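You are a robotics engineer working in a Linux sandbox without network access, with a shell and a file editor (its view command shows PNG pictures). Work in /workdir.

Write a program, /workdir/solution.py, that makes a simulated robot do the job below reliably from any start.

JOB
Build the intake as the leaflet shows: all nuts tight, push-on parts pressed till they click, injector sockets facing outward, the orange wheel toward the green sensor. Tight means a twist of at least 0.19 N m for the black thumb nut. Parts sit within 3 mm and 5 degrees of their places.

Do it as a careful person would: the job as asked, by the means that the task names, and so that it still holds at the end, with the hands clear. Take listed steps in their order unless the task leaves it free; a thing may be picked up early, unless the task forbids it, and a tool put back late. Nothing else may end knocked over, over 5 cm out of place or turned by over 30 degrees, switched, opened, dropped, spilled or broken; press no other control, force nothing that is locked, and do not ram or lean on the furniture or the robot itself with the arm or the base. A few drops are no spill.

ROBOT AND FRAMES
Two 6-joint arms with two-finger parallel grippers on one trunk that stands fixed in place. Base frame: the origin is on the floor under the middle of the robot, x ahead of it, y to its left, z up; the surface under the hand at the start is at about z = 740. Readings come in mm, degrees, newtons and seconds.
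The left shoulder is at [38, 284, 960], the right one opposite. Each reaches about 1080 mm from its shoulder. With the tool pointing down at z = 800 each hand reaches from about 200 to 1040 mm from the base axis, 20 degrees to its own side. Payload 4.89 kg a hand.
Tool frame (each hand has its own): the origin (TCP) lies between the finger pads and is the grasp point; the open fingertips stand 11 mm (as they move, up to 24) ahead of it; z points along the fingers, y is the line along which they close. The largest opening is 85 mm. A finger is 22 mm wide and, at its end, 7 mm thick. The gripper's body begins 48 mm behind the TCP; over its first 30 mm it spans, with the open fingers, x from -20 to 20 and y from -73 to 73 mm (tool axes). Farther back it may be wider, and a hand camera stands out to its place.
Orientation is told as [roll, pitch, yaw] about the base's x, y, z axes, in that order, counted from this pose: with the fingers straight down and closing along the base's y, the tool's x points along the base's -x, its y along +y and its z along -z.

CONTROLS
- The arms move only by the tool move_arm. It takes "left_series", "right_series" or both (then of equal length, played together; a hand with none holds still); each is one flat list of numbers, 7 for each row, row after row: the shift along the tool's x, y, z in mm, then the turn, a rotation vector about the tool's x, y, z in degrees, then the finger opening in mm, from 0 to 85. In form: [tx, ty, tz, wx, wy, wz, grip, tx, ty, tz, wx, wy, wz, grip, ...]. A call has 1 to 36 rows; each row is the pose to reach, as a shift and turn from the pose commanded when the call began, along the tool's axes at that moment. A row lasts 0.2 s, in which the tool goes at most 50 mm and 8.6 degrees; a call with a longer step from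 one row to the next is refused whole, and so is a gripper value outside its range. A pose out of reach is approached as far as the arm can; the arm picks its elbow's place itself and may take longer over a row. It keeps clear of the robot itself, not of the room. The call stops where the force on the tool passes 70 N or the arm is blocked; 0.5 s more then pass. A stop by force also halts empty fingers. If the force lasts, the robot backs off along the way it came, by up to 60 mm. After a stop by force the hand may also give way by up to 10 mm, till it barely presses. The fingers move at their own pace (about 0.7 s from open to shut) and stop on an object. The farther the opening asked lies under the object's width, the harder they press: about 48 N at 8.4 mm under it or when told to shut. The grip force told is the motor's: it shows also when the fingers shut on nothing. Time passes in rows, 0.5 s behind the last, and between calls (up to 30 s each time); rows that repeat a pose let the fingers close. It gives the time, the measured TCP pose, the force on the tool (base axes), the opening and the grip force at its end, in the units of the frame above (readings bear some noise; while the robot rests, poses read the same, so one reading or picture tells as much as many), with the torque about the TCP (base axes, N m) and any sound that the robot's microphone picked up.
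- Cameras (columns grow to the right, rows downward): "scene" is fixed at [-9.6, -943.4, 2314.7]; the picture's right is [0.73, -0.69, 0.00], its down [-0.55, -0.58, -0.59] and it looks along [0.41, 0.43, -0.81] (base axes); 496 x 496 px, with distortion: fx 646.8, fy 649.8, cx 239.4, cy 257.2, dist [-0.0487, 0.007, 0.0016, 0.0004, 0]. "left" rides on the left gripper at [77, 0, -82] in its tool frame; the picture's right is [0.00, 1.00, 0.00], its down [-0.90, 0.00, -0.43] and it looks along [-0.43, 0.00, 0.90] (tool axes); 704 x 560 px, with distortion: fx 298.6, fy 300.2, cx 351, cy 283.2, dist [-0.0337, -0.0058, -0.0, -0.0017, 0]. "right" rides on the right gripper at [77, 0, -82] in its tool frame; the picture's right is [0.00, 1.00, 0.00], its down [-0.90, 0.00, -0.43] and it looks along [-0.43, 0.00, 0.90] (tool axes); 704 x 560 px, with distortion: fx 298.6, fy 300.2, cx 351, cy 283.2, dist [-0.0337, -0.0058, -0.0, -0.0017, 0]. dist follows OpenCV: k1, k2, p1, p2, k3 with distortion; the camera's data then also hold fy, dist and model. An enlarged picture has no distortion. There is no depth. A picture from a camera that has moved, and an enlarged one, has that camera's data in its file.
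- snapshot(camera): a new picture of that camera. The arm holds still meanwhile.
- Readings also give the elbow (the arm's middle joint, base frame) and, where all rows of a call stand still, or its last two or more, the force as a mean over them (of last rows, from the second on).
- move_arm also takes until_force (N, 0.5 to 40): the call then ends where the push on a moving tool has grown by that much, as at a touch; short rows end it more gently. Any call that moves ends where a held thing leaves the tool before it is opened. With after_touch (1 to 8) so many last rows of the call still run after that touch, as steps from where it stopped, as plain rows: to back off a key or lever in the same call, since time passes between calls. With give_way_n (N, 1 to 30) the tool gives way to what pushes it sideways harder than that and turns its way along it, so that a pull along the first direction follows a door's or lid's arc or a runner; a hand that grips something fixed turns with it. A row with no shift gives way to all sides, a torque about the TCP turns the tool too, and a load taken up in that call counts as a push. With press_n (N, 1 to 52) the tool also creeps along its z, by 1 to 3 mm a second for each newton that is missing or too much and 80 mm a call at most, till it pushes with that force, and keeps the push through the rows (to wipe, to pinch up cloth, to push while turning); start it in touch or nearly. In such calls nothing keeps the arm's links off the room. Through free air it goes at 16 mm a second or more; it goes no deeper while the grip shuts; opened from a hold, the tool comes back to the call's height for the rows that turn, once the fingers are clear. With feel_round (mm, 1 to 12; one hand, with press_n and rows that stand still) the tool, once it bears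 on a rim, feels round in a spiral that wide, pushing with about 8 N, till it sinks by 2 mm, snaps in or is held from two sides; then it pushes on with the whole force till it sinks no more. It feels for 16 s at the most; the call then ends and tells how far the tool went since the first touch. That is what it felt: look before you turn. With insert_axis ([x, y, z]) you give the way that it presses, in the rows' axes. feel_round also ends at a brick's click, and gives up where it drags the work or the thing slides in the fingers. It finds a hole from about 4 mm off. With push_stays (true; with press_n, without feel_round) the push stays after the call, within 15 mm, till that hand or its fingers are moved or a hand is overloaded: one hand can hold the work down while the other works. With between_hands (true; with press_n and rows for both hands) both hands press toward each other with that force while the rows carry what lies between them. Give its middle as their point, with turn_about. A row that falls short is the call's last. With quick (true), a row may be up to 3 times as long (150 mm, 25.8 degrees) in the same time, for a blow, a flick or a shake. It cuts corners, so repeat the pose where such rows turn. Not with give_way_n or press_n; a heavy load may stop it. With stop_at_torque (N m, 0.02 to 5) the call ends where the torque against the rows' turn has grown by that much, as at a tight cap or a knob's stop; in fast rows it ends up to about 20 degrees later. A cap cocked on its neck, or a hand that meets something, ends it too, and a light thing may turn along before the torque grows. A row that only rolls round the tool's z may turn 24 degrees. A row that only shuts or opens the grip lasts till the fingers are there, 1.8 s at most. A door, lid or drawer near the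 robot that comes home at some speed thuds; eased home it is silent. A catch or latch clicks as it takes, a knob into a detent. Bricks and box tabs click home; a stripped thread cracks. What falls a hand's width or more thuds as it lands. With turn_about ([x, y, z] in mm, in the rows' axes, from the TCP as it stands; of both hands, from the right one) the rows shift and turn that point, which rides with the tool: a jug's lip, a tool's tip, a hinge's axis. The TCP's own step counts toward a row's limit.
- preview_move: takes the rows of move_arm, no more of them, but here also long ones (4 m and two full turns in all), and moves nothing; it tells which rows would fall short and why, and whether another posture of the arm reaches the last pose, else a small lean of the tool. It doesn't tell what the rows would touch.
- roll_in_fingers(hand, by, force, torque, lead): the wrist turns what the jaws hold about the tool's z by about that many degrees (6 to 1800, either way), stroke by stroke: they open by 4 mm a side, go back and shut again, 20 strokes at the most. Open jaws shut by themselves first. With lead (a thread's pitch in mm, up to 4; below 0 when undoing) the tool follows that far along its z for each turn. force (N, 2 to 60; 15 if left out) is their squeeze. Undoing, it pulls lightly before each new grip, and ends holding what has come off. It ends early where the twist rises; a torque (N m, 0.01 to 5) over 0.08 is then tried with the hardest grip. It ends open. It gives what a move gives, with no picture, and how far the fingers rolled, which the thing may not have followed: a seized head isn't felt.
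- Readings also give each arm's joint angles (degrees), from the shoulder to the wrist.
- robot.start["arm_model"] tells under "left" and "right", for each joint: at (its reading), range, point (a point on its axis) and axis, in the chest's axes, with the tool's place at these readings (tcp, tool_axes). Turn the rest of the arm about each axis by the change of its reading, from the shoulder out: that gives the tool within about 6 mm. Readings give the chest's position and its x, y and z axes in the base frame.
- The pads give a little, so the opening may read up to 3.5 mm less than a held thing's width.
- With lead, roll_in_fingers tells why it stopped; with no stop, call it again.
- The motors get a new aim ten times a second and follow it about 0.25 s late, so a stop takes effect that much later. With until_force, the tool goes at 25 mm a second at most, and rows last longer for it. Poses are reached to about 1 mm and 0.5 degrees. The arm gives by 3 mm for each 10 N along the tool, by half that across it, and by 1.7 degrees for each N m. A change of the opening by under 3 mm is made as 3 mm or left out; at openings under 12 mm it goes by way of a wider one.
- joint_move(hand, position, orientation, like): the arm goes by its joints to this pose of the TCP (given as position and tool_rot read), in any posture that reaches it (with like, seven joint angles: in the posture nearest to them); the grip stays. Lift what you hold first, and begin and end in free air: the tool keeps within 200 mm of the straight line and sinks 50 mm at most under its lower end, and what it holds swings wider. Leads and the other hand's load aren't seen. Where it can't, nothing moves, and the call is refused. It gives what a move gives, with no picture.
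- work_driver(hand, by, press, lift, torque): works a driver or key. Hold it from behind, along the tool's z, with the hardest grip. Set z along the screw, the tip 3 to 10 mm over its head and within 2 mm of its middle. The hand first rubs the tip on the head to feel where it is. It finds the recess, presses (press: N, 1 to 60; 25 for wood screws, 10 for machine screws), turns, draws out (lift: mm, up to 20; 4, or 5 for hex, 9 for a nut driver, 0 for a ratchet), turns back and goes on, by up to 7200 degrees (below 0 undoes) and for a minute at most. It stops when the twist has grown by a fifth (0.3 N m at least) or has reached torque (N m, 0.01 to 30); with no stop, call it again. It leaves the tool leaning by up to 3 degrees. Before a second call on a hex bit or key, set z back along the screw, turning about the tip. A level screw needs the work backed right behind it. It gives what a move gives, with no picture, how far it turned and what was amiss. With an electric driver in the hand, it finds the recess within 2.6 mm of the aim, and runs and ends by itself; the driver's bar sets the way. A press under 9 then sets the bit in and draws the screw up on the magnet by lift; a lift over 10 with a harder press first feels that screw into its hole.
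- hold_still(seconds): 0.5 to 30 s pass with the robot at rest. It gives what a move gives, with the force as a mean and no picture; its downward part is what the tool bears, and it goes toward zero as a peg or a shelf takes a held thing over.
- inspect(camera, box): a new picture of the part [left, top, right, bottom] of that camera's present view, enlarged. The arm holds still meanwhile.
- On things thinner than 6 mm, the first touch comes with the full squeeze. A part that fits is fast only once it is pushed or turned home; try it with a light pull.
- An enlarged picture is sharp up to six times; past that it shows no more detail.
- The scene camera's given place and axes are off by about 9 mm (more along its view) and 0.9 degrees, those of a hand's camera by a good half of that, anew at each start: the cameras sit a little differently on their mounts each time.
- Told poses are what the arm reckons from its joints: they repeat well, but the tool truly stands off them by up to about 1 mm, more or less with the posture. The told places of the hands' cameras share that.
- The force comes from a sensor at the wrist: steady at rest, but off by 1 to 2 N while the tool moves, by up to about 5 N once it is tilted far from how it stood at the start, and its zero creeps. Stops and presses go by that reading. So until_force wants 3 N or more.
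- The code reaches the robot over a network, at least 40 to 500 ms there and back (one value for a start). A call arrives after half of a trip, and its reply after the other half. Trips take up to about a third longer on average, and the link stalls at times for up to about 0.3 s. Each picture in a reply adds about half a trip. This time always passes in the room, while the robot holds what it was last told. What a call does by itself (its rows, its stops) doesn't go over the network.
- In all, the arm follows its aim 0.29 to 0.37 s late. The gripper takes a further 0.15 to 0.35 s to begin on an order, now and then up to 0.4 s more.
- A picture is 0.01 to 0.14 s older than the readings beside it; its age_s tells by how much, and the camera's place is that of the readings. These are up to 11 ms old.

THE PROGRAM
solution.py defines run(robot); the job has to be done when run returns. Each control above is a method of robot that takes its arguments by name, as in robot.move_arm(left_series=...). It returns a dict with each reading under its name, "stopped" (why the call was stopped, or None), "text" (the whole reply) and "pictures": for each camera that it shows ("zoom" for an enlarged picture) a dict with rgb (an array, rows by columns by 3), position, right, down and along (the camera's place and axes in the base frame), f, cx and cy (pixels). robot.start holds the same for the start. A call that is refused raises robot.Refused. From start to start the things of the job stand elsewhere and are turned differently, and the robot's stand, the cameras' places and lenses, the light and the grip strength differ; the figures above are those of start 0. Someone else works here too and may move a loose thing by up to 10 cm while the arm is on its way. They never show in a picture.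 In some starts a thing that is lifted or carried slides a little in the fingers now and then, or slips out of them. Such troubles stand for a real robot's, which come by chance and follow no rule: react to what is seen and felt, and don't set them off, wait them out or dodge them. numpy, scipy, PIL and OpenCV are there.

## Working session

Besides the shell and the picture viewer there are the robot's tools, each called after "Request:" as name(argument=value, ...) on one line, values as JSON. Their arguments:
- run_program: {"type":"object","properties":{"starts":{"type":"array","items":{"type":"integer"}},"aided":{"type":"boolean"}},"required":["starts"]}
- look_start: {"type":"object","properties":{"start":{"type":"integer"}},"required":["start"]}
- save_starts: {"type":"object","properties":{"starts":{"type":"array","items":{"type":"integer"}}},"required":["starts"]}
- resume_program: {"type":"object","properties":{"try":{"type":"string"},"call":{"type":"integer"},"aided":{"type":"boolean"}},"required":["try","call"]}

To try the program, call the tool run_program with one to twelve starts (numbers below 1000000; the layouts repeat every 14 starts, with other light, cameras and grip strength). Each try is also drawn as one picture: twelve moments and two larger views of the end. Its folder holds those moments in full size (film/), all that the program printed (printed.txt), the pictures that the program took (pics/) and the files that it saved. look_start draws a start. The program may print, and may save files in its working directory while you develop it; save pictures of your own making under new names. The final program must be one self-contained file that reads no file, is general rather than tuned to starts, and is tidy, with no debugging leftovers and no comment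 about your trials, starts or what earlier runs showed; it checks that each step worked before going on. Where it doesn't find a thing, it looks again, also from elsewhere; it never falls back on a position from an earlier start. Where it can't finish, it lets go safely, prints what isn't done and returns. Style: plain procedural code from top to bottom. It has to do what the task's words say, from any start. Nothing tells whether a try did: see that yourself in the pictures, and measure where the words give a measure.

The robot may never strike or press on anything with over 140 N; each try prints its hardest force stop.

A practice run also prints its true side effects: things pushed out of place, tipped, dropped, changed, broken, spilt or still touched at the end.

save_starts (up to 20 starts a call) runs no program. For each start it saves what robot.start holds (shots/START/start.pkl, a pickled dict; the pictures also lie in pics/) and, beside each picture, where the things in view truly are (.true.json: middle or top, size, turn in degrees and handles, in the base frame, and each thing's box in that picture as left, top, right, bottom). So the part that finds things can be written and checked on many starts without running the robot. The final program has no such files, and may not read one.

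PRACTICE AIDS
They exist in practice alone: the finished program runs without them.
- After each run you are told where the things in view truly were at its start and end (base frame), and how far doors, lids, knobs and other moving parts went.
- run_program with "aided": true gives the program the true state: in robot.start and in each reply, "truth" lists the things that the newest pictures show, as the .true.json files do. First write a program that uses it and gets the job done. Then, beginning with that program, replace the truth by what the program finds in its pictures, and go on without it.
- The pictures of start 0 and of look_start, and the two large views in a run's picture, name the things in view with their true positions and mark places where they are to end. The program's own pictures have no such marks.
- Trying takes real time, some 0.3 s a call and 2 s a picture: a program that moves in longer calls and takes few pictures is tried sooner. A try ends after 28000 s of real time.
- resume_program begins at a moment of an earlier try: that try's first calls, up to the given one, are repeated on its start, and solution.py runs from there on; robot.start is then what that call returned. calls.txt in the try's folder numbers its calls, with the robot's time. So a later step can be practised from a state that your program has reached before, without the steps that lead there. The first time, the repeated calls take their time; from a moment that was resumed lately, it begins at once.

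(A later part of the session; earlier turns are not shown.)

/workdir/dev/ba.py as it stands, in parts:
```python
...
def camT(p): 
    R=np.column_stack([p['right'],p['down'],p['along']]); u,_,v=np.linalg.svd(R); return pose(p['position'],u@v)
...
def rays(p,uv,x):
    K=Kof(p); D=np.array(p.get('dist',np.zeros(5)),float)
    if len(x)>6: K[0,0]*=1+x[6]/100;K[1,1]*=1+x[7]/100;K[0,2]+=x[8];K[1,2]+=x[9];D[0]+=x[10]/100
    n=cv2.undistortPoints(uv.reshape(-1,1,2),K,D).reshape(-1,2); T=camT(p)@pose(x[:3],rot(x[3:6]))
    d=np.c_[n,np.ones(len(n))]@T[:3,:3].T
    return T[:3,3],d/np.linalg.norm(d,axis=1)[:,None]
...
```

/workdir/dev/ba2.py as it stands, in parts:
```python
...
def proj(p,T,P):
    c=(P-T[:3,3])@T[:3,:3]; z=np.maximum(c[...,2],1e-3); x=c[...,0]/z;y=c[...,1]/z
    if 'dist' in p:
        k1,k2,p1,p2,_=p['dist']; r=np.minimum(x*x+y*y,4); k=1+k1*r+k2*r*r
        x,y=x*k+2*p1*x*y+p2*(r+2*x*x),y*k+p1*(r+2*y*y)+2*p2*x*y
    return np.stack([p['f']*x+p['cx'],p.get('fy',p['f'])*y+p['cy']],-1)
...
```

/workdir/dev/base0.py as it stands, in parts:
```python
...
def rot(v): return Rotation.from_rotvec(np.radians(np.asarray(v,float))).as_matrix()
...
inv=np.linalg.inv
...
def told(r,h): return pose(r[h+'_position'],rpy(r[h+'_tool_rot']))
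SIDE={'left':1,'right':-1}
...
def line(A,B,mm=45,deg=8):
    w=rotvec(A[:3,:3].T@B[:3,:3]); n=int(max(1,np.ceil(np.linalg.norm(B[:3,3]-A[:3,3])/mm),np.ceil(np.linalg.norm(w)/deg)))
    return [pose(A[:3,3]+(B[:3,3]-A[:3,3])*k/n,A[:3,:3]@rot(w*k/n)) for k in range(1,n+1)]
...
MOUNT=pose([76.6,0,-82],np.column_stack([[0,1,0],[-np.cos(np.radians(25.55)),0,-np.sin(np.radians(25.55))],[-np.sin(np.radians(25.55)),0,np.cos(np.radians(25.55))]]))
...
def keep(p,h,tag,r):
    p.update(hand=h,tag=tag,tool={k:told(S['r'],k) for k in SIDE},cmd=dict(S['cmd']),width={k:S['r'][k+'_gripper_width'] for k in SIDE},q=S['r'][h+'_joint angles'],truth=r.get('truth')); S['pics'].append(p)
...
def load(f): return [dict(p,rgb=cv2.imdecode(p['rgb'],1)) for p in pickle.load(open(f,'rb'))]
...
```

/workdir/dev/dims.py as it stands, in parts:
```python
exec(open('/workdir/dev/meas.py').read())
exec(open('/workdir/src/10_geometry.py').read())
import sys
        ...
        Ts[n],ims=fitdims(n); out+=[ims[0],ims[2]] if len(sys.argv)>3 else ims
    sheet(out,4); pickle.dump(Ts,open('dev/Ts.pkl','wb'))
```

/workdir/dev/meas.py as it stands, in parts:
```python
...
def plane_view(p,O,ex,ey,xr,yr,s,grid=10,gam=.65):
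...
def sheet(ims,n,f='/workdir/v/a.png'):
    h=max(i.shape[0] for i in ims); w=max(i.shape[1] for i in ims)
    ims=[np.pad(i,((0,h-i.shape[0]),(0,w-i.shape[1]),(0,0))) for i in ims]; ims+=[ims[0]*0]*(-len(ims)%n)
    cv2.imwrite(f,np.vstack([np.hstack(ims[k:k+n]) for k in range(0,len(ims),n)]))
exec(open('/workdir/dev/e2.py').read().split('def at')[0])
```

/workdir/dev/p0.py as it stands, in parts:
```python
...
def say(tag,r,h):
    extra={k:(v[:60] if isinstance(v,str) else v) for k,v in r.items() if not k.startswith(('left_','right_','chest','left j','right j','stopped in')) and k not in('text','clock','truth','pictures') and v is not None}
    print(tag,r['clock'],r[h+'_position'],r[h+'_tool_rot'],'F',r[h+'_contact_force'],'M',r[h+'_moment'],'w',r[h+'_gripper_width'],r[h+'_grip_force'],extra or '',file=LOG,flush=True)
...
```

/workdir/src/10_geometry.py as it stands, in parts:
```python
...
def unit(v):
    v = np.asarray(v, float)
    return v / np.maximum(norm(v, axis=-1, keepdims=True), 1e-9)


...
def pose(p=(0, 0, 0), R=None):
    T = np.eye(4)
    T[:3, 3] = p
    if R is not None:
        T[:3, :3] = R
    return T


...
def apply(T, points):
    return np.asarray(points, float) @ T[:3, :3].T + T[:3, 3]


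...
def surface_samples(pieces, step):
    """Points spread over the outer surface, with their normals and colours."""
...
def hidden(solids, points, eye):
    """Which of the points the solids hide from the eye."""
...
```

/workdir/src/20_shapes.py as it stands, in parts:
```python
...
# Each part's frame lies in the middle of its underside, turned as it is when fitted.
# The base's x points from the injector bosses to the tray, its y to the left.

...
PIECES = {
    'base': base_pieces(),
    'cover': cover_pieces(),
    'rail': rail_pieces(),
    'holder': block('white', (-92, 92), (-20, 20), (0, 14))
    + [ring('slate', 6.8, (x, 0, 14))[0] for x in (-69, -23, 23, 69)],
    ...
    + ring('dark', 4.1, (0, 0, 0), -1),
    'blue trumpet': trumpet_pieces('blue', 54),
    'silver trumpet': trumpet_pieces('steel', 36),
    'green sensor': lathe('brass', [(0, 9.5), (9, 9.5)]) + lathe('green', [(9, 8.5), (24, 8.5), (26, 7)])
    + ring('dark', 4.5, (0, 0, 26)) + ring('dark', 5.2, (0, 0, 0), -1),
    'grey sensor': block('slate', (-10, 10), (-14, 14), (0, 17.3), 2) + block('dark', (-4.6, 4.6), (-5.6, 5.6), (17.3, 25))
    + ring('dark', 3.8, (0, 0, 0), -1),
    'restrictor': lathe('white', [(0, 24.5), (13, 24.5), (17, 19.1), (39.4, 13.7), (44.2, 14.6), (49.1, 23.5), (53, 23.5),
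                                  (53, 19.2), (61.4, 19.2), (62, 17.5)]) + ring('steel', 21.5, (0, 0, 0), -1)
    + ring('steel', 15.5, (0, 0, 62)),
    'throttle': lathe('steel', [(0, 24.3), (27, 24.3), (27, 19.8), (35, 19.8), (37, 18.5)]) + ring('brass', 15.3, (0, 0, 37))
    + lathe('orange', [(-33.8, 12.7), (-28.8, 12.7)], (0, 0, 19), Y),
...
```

```bash
cd /workdir; cat > dev/data.py <<'E'
exec(open('/workdir/dev/meas.py').read().replace("A=load(","A=[] and load(").split("exec(open('/workdir/dev/e2")[0])
REF={**pickle.load(open('/workdir/data/ref_a.pkl','rb')),**pickle.load(open('/workdir/data/ref_b.pkl','rb'))}
def survey_set(n):
    A=load(f'/workdir/data/s{n}.pkl')
    for p in A: x=REF[n,p['hand']]; p['T']=camT(p)@pose(x[:3],rot(x[3:]))
    return A
E
python - <<'E'
exec(open('/workdir/dev/data.py').read())
A=survey_set(0); F=[p for p in A if p['tag']=='fing']
for p in F: print(p['width'],p['f'],p['cx'],p['cy'],p['right'],p['along'],p['rgb'].shape); print((inv(p['tool'][p['hand']])@camT(p)).round(3))
ims=[(255*(p['rgb'][:560,:,::-1]/255.)**.6).astype('u1') for p in F[2:]]
B=pickle.load(open('/workdir/runs/005_start0/pics.pkl','rb')); G=[p for p in B if p['tag']=='grip']; print(len(G),[p['width'] for p in G],G[0].keys())
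ims+=[(255*(p['rgb'][:560,:,::-1]/255.)**.6).astype('u1') for p in G[:2]]
sheet(ims,2)
E
```

```text
{'left': 85.0, 'right': 85.0} 645.6 350.1 53.3 [ 0.985  -0.1723  0.004 ] [-0.0702 -0.4223 -0.9038] (563, 704, 3)
[[ 1.0000e-03 -9.0300e-01 -4.3000e-01  7.6689e+01]
 [ 1.0000e+00  0.0000e+00  3.0000e-03  4.9000e-02]
 [-2.0000e-03 -4.3000e-01  9.0300e-01 -8.1466e+01]
 [ 0.0000e+00  0.0000e+00  0.0000e+00  1.0000e+00]]
{'left': 19.9, 'right': 85.0} 645.6 350.1 53.3 [ 0.985  -0.1724  0.004 ] [-0.0702 -0.4223 -0.9038] (563, 704, 3)
[[ 1.0000e-03 -9.0300e-01 -4.3000e-01  7.6689e+01]
 [ 1.0000e+00  0.0000e+00  3.0000e-03  4.9000e-02]
 [-2.0000e-03 -4.3000e-01  9.0300e-01 -8.1566e+01]
 [ 0.0000e+00  0.0000e+00  0.0000e+00  1.0000e+00]]
{'left': 85.0, 'right': 85.0} 645.6 350.1 53.3 [-9.852e-01 -1.711e-01 -7.000e-04] [-0.0728  0.4229 -0.9032] (563, 704, 3)
[[ 1.0000e-03 -9.0200e-01 -4.3100e-01  7.6625e+01]
 [ 1.0000e+00  2.0000e-03 -2.0000e-03 -2.4500e-01]
 [ 2.0000e-03 -4.3100e-01  9.0200e-01 -8.1867e+01]
 [ 0.0000e+00  0.0000e+00  0.0000e+00  1.0000e+00]]
{'left': 85.0, 'right': 19.9} 645.6 350.1 53.3 [-9.852e-01 -1.711e-01 -8.000e-04] [-0.0727  0.4229 -0.9032] (563, 704, 3)
[[ 1.0000e-03 -9.0300e-01 -4.3100e-01  7.6625e+01]
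 [ 1.0000e+00  2.0000e-03 -2.0000e-03 -2.4500e-01]
 [ 3.0000e-03 -4.3100e-01  9.0300e-01 -8.1867e+01]
 [ 0.0000e+00  0.0000e+00  0.0000e+00  1.0000e+00]]
7 [{'left': 85.0, 'right': 85.0}, {'left': 85.0, 'right': 85.0}, {'left': 85.0, 'right': 85.0}, {'left': 50.3, 'right': 85.0}, {'left': 20.3, 'right': 85.0}, {'left': 0.0, 'right': 85.0}, {'left': 34.7, 'right': 85.0}] dict_keys(['position', 'right', 'down', 'along', 'f', 'cx', 'cy', 'fy', 'dist', 'model', 'age_s', 'rgb', 'hand', 'tag', 'tool', 'cmd', 'width', 'q', 'truth'])
```

View /workdir/v/a.png

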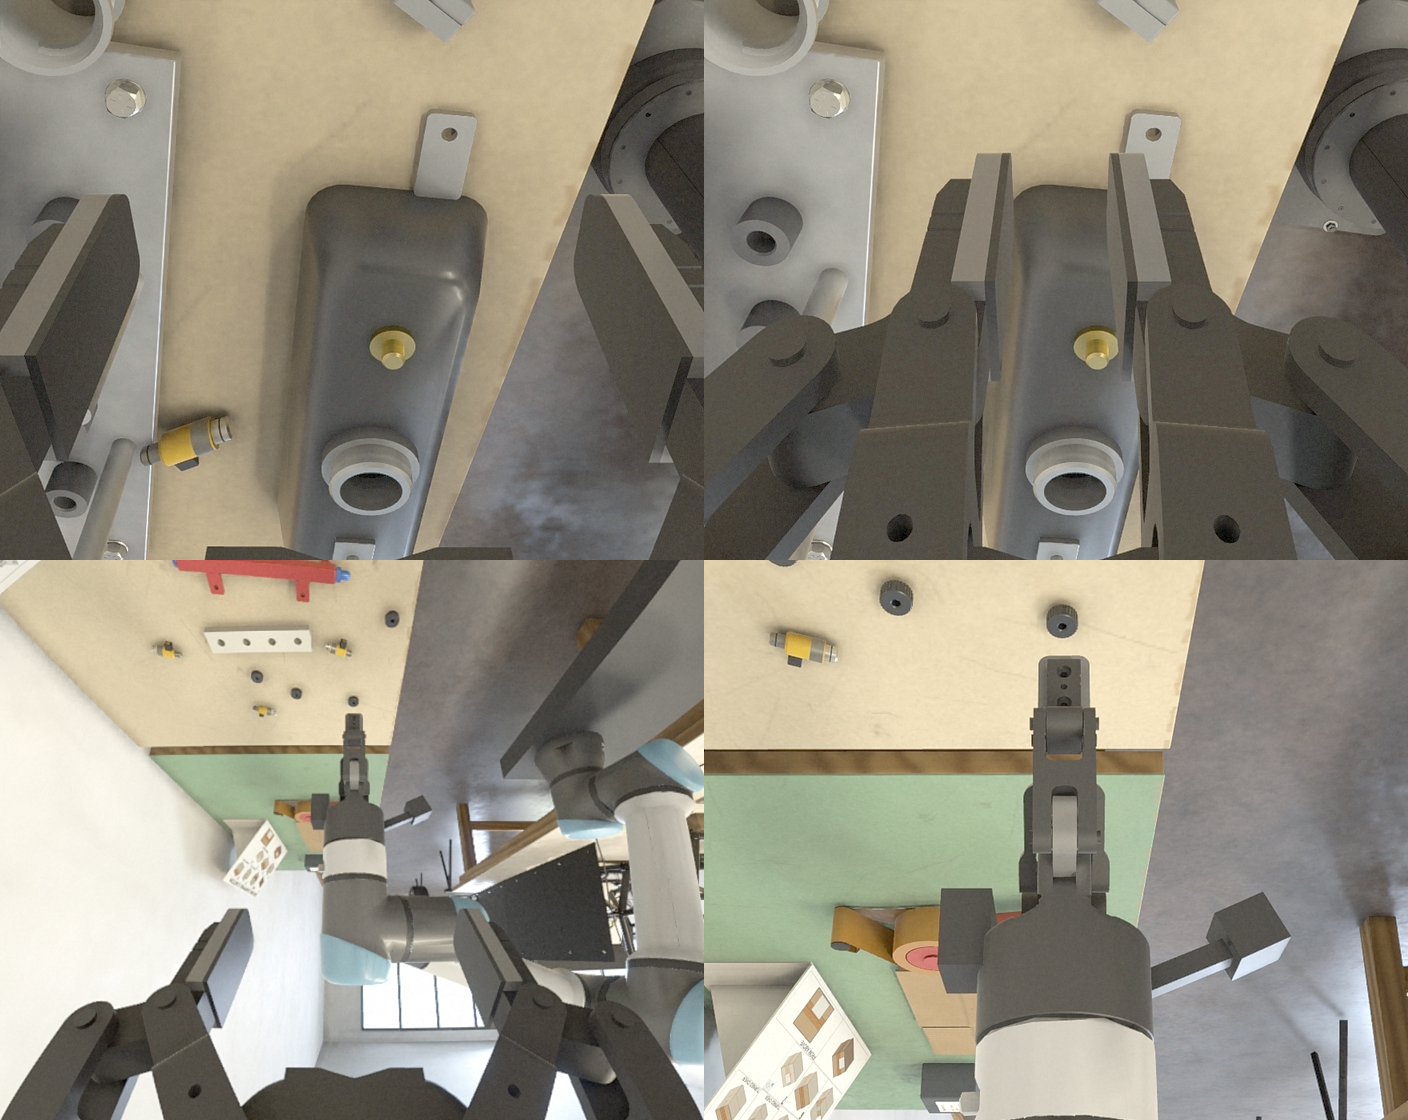

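```bash
cd /workdir; python - <<'E'
exec(open('/workdir/dev/data.py').read())
s=pickle.load(open('shots/3/start.pkl','rb'))
for h in SIDE: print((inv(told(s,h))@camT(s['pictures'][h])).round(4).tolist())
print(MOUNT.round(4).tolist())
acc={0:[],1:[]}; keep=[]
for n in range(14):
    F=[p for p in survey_set(n) if p['tag']=='fing']
    for k,p in enumerate(F):
        x=REF[n,p['hand']]; p['T']=MOUNT@pose(x[:3],rot(x[3:])); p['n']=n; keep.append(p)
        im=plane_view(p,[11,0,0],[0,1,0],[0,0,1],(-65,65),(-45,30),9,0,.5).astype('f4'); acc[k%2].append(im)
pickle.dump(keep,open('data/fing.pkl','wb'))
ims=[]
for k in acc:
    im=np.median(acc[k],0).astype('u1').copy(); ov=im.copy()
    for y in range(-60,61,10): cv2.line(ov,((y+65)*9,0),((y+65)*9,675),(255,80,0),1); cv2.putText(im,str(y),((y+65)*9+1,12),0,.4,(0,0,255))
    for z in range(-40,30,10): cv2.line(ov,(0,(30-z)*9),(1170,(30-z)*9),(255,80,0),1); cv2.putText(im,str(z),(0,(30-z)*9),0,.4,(0,0,255))
    ims.append(cv2.addWeighted(im,.7,ov,.3,0))
sheet(ims,1)
E
```

```text
[[-0.0001, -0.9021, -0.4316, 76.9], [1.0, -0.0001, 0.0001, -0.3], [-0.0001, -0.4316, 0.9021, -81.9], [0.0, 0.0, 0.0, 1.0]]
[[0.0, -0.9023, -0.431, 76.6566], [1.0, 0.0004, -0.0007, 0.1], [0.0008, -0.431, 0.9023, -82.2339], [0.0, 0.0, 0.0, 1.0]]
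[[0.0, -0.9022, -0.4313, 76.6], [1.0, 0.0, 0.0, 0.0], [0.0, -0.4313, 0.9022, -82.0], [0.0, 0.0, 0.0, 1.0]]
```

View /workdir/v/a.png

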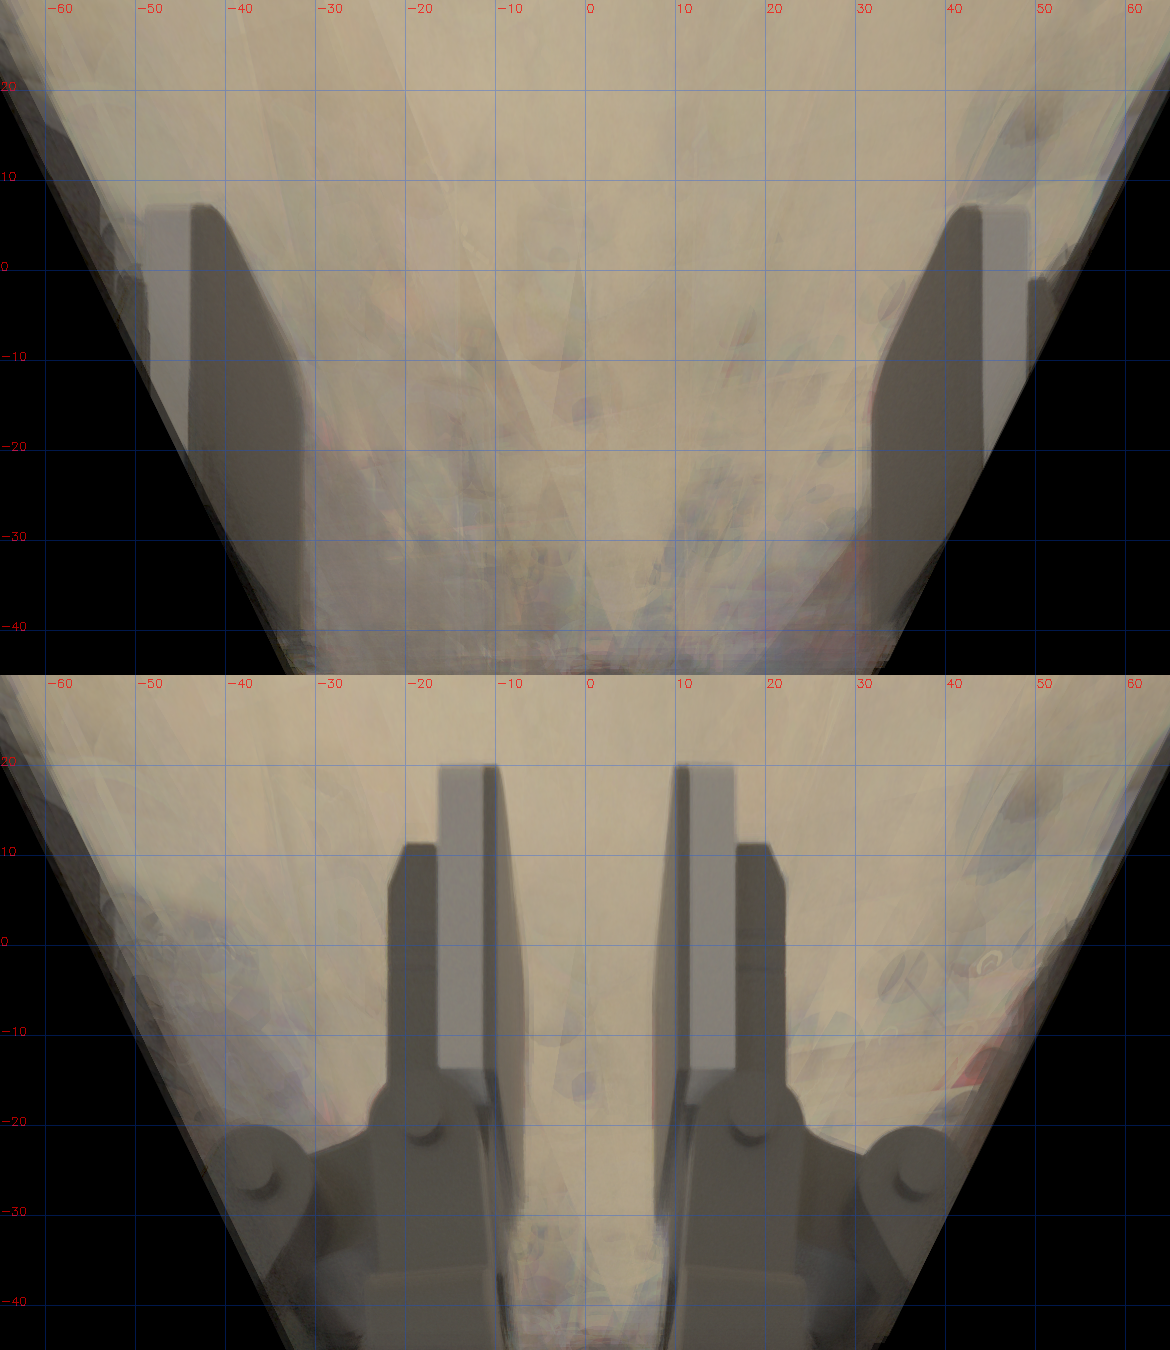

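```bash
cd /workdir; python - <<'E'
exec(open('/workdir/dev/data.py').read())
A=survey_set(11); W=[p for p in A if p['tag']=='survey']
ims=[]
for k in (1,2,4,6,9,13):
    p=W[k]; im=(255*(p['rgb'][:560,:,::-1]/255.)**.8).astype('u1').copy(); cv2.putText(im,str(k),(5,25),0,.8,(0,0,255),2)
    for u in range(0,704,100): cv2.line(im,(u,0),(u,6),(0,0,255))
    ims.append(im)
sheet([ims[1],ims[2],ims[4],ims[5]],2)
E
```

```text
(no output)
```

View /workdir/v/a.png

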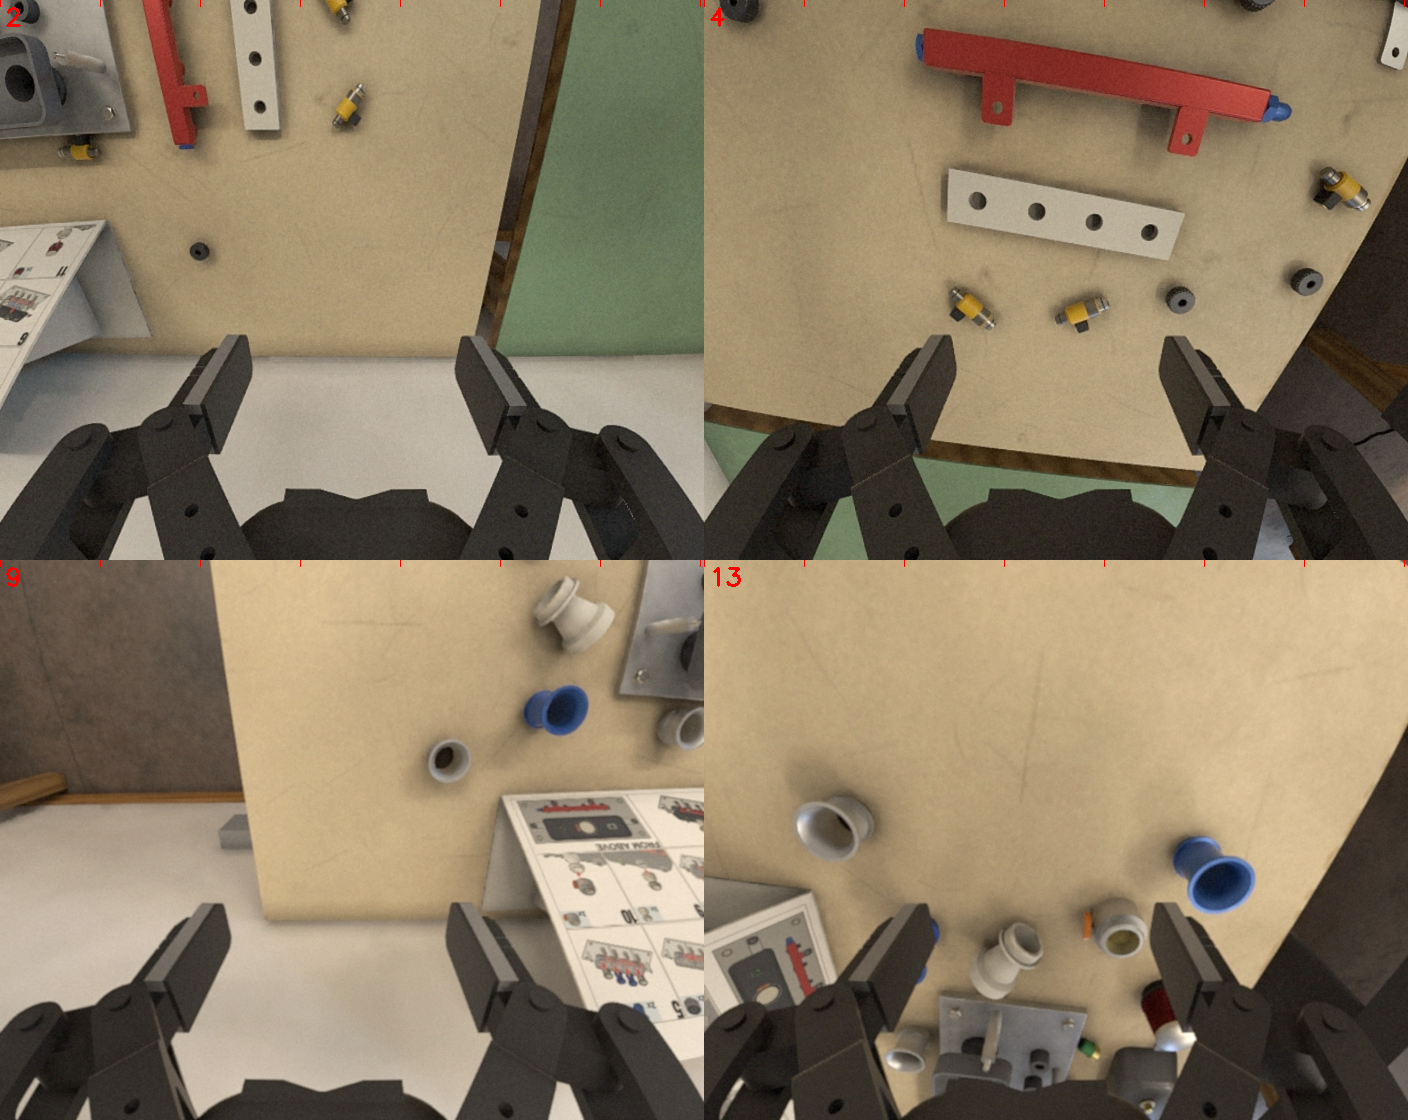

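```bash
cd /workdir; python - <<'E'
exec(open('/workdir/dev/data.py').read())
A=survey_set(11); W=[p for p in A if p['tag']=='survey']
def ray(p,uv): o,d=rays(p,np.array([uv],float),REF[11,p['hand']]); return o,d[0]
def on(p,uv,P,n): o,d=ray(p,uv); return o+d*((P-o)@n)/(d@n)
Z=np.array([0,0,1.]); G=Z*741
a=on(W[2],(106,221),G,Z); b=on(W[9],(503,235),G,Z); print(a,b,np.linalg.norm(a-b),on(W[2],(151,335),G,Z),on(W[9],(483,348),G,Z))
y=unit(a-b); x=np.cross(y,Z); o=(a+b)/2
e=on(W[2],(0,418),a,y)-a; print(e@x,e[2],np.degrees(np.arctan2(e[2],e@x))); e=on(W[9],(590,445),b,y)-b; s=np.arctan2(e[2],e@x); print(e@x,e[2],np.degrees(s))
s=np.radians(60); up=x*np.cos(s)+Z*np.sin(s)
ims=[plane_view(W[k],o,-y,up,(-260,260),(-20,420),1.3,0,.8) for k in (0,1,7,8)]
sheet(ims,2)
E
```

```text
[819.36476936 141.9372056  741.        ] [ 838.00208513 -268.51241478  741.        ] 410.87253547166273 [1006.94230273  152.49352506  741.        ] [1026.1867736 -261.0906743  741.       ]
131.39401494605252 216.86296392626355 58.78895678776393
125.34249967602868 221.63018098764428 60.50975806724349
```

View /workdir/v/a.png

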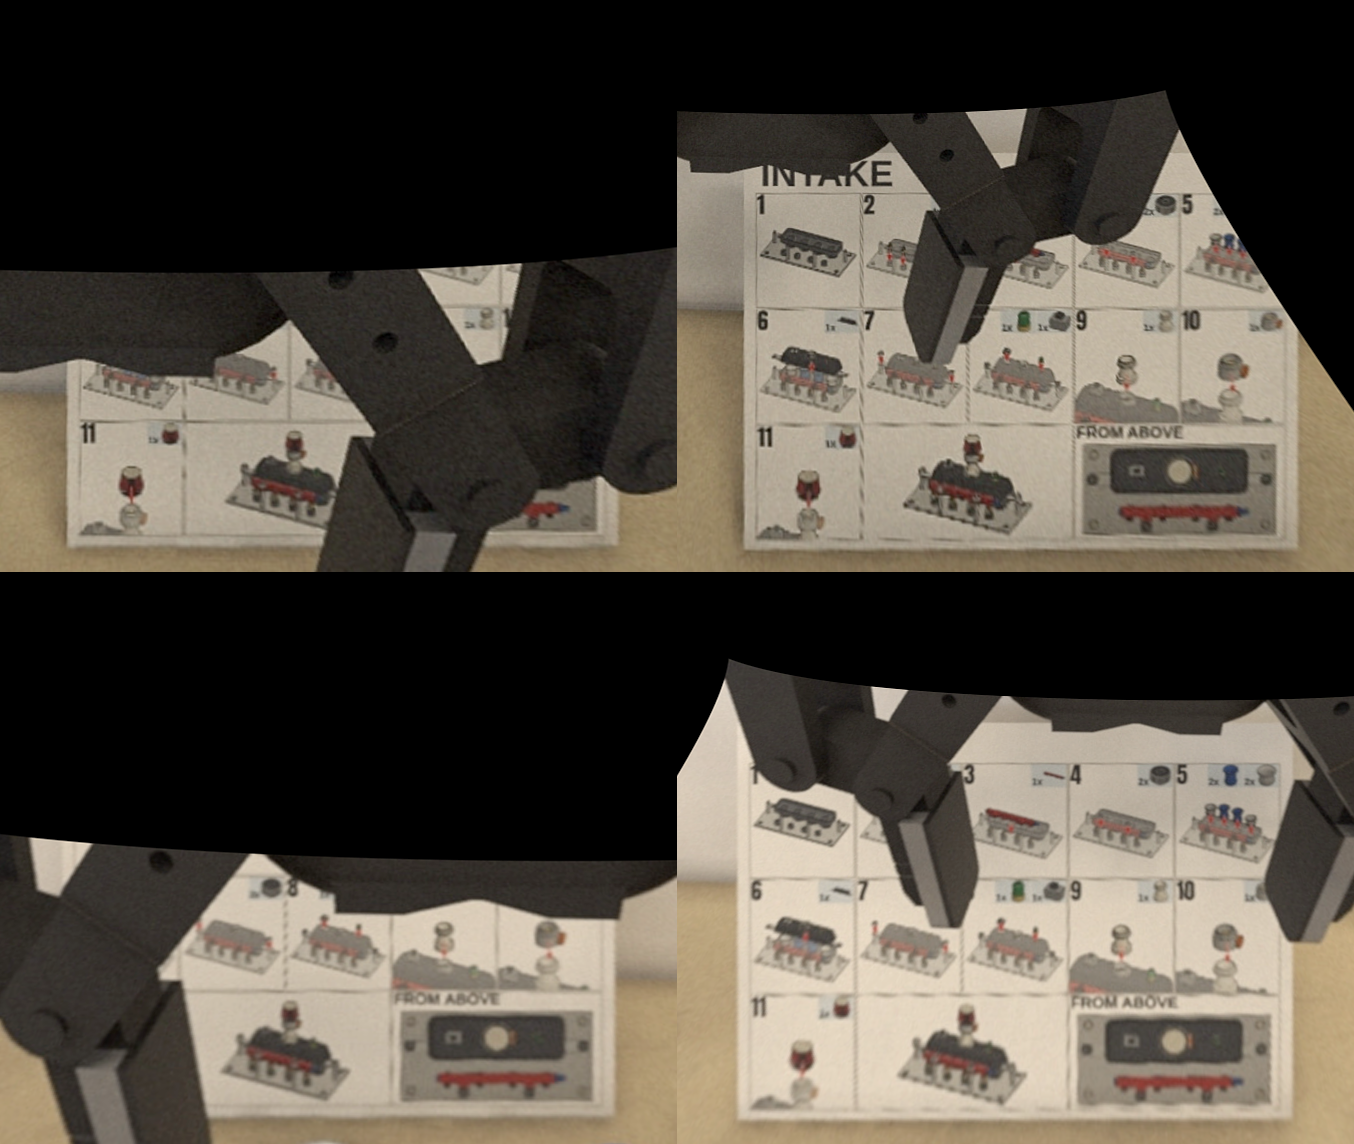

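```bash
cd /workdir
python - <<'E'
exec(open('/workdir/dev/data.py').read())
exec(open('/workdir/src/10_geometry.py').read().replace('# ---','#',1)) if 0 else None
import json
exec(open('/workdir/src/10_geometry.py').read()); exec(open('/workdir/src/20_shapes.py').read())
st={}
def table_colour(rgb):
    p=rgb[:340:4,::4].reshape(-1,3).astype('f4')+1; a=np.log(p[:,0]/p[:,1]); b=np.log(p[:,1]/p[:,2])
    k=(a>.03)&(a<.35)&(b>.2)&(b<.65)&(p[:,1]>70); return np.median(p[k],0),k.mean()
Ts=pickle.load(open('dev/Ts.pkl','rb'))
names=dict(base='base',cover='cover',rail='rail',inj='injector',nut='nut',green='green sensor',grey='grey sensor',restr='restrictor',throt='throttle',filter='filter',blue='blue trumpet',silver='silver trumpet')
A=[p for p in survey_set(0) if p['tag']=='survey']
for k,n in names.items():
    P,N,C=surface_samples(PIECES[n],4 if n in('base','cover','rail') else 1.5); T=Ts[k]
    for p in A:
        eye=apply(inv(T),p['T'][:3,3]); ok=((unit(eye-P)*N).sum(1)>.35)&~hidden([q for q in PIECES[n] if 'rings' in q],P,eye)
        uv=proj(p,p['T'],apply(T,P)).round().astype(int); ok&=(uv>0).all(1)&(uv<[703,335]).all(1)
        t,_=table_colour(p['rgb']); px=(p['rgb'][uv[ok,1],uv[ok,0]]+1.)/t
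        for c in set(C[ok]): st.setdefault((n,c),[]).append(px[C[ok]==c])
for k,v in st.items():
    v=np.log(np.vstack(v)); f=np.c_[v[:,0]-v[:,1],v[:,2]-v[:,1],v.max(1)]
    print('%-28s'%str(k),len(v),' | '.join(' '.join('%5.2f'%x for x in np.percentile(f[:,i],[10,50,90])) for i in range(3)))
for n in range(14):
    print(n,[(table_colour(p['rgb'])[0].astype(int).tolist()) for p in [p for p in survey_set(n) if p['tag']=='survey'][1::6]])
E
```

```text
('base', 'steel')            9167 -0.12 -0.10 -0.06 |  0.16  0.22  0.26 | -0.42 -0.10  0.14
('base', 'slate')            4805 -0.13 -0.11 -0.08 |  0.21  0.24  0.28 | -0.98 -0.51 -0.30
('base', 'dark')             870 -0.17 -0.09 -0.03 |  0.14  0.22  0.30 | -2.29 -1.47 -0.91
('cover', 'dark')            7891 -0.13 -0.08  0.01 |  0.04  0.21  0.27 | -1.32 -0.94 -0.58
('cover', 'steel')           992 -0.13 -0.11 -0.08 |  0.20  0.23  0.27 | -0.55  0.02  0.36
('cover', 'brass')           131 -0.03  0.02  0.09 | -0.59 -0.31 -0.10 | -0.93 -0.36  0.01
('rail', 'blue')             96 -0.63 -0.42  0.18 |  0.38  0.73  0.89 | -0.41 -0.04  0.27
('rail', 'red')              1693  0.73  1.05  1.16 | -0.08  0.10  0.19 | -0.57 -0.26 -0.14
('rail', 'dark')             21  0.04  0.98  2.32 | -0.70 -0.01  0.13 | -1.03 -0.68 -0.39
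('injector', 'slate')        1140 -0.06  0.01  0.08 | -0.29  0.01  0.14 | -0.91 -0.56 -0.20
('injector', 'dark')         740 -0.09  0.03  0.16 | -0.64 -0.05  0.22 | -1.56 -1.09 -0.45
('injector', 'steel')        382 -0.07 -0.02  0.03 | -0.06  0.07  0.15 | -0.54 -0.26  0.00
('injector', 'yellow')       1122  0.09  0.13  0.16 | -1.20 -0.86 -0.44 | -0.36  0.03  0.13
('nut', 'dark')              1852 -0.13 -0.07  0.03 | -0.03  0.21  0.31 | -1.50 -1.03 -0.63
('green sensor', 'green')    173 -0.93 -0.74 -0.32 | -0.38 -0.31 -0.24 | -1.00 -0.45 -0.31
('green sensor', 'brass')    86 -0.09  0.02  0.06 | -0.36 -0.30 -0.21 | -0.59 -0.41 -0.17
('green sensor', 'dark')     13 -0.52 -0.23 -0.14 | -0.30 -0.16 -0.00 | -1.83 -1.74 -1.63
('grey sensor', 'slate')     1957 -0.13 -0.11 -0.05 |  0.13  0.23  0.25 | -0.57  0.03  0.19
('grey sensor', 'dark')      296 -0.11 -0.06  0.05 | -0.15  0.14  0.24 | -1.91 -1.13 -0.68
('restrictor', 'steel')      2022 -0.09 -0.07 -0.04 |  0.11  0.15  0.21 | -0.57 -0.31 -0.02
('restrictor', 'white')      5084 -0.09 -0.08 -0.05 |  0.13  0.17  0.21 | -0.02  0.30  0.43
('throttle', 'steel')        3830 -0.12 -0.08 -0.01 |  0.06  0.18  0.25 | -0.65 -0.28  0.17
('throttle', 'orange')       572  0.07  0.45  0.61 | -1.04 -0.55 -0.02 | -0.84 -0.24  0.04
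('throttle', 'brass')        1340 -0.04  0.00  0.04 | -0.40 -0.18  0.00 | -0.87 -0.57 -0.30
('filter', 'dark')           420 -0.00  0.21  0.65 | -0.48 -0.04  0.15 | -2.21 -1.68 -1.01
('filter', 'steel')          1595 -0.07 -0.06 -0.02 |  0.09  0.13  0.15 | -0.02  0.06  0.13
('filter', 'maroon')         1673  0.71  1.03  1.21 |  0.03  0.26  0.40 | -1.18 -1.01 -0.75
('blue trumpet', 'blue')     1625 -0.66 -0.47 -0.15 |  0.48  0.76  0.92 | -0.98 -0.26  0.00
('silver trumpet', 'steel')  5345 -0.12 -0.07  0.00 |  0.02  0.16  0.25 | -1.08 -0.17  0.28
0 [[177, 152, 109], [179, 157, 113], [200, 175, 126]]
1 [[182, 158, 115], [176, 147, 104], [175, 146, 102]]
2 [[162, 139, 101], [192, 160, 114], [193, 161, 114]]
3 [[170, 149, 106], [131, 110, 77], [139, 117, 82]]
4 [[164, 141, 103], [145, 121, 89], [149, 126, 92]]
5 [[151, 131, 91], [137, 116, 79], [140, 120, 82]]
6 [[161, 137, 96], [160, 136, 94], [170, 145, 101]]
7 [[153, 128, 87], [152, 131, 90], [143, 123, 86]]
8 [[158, 134, 96], [142, 121, 86], [139, 119, 84]]
9 [[159, 131, 92], [153, 133, 96], [156, 135, 97]]
10 [[160, 140, 106], [174, 151, 114], [165, 143, 107]]
11 [[133, 113, 80], [169, 143, 102], [184, 156, 111]]
12 [[151, 127, 92], [168, 131, 91], [189, 148, 103]]
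13 [[178, 155, 112], [200, 176, 125], [200, 176, 125]]
```

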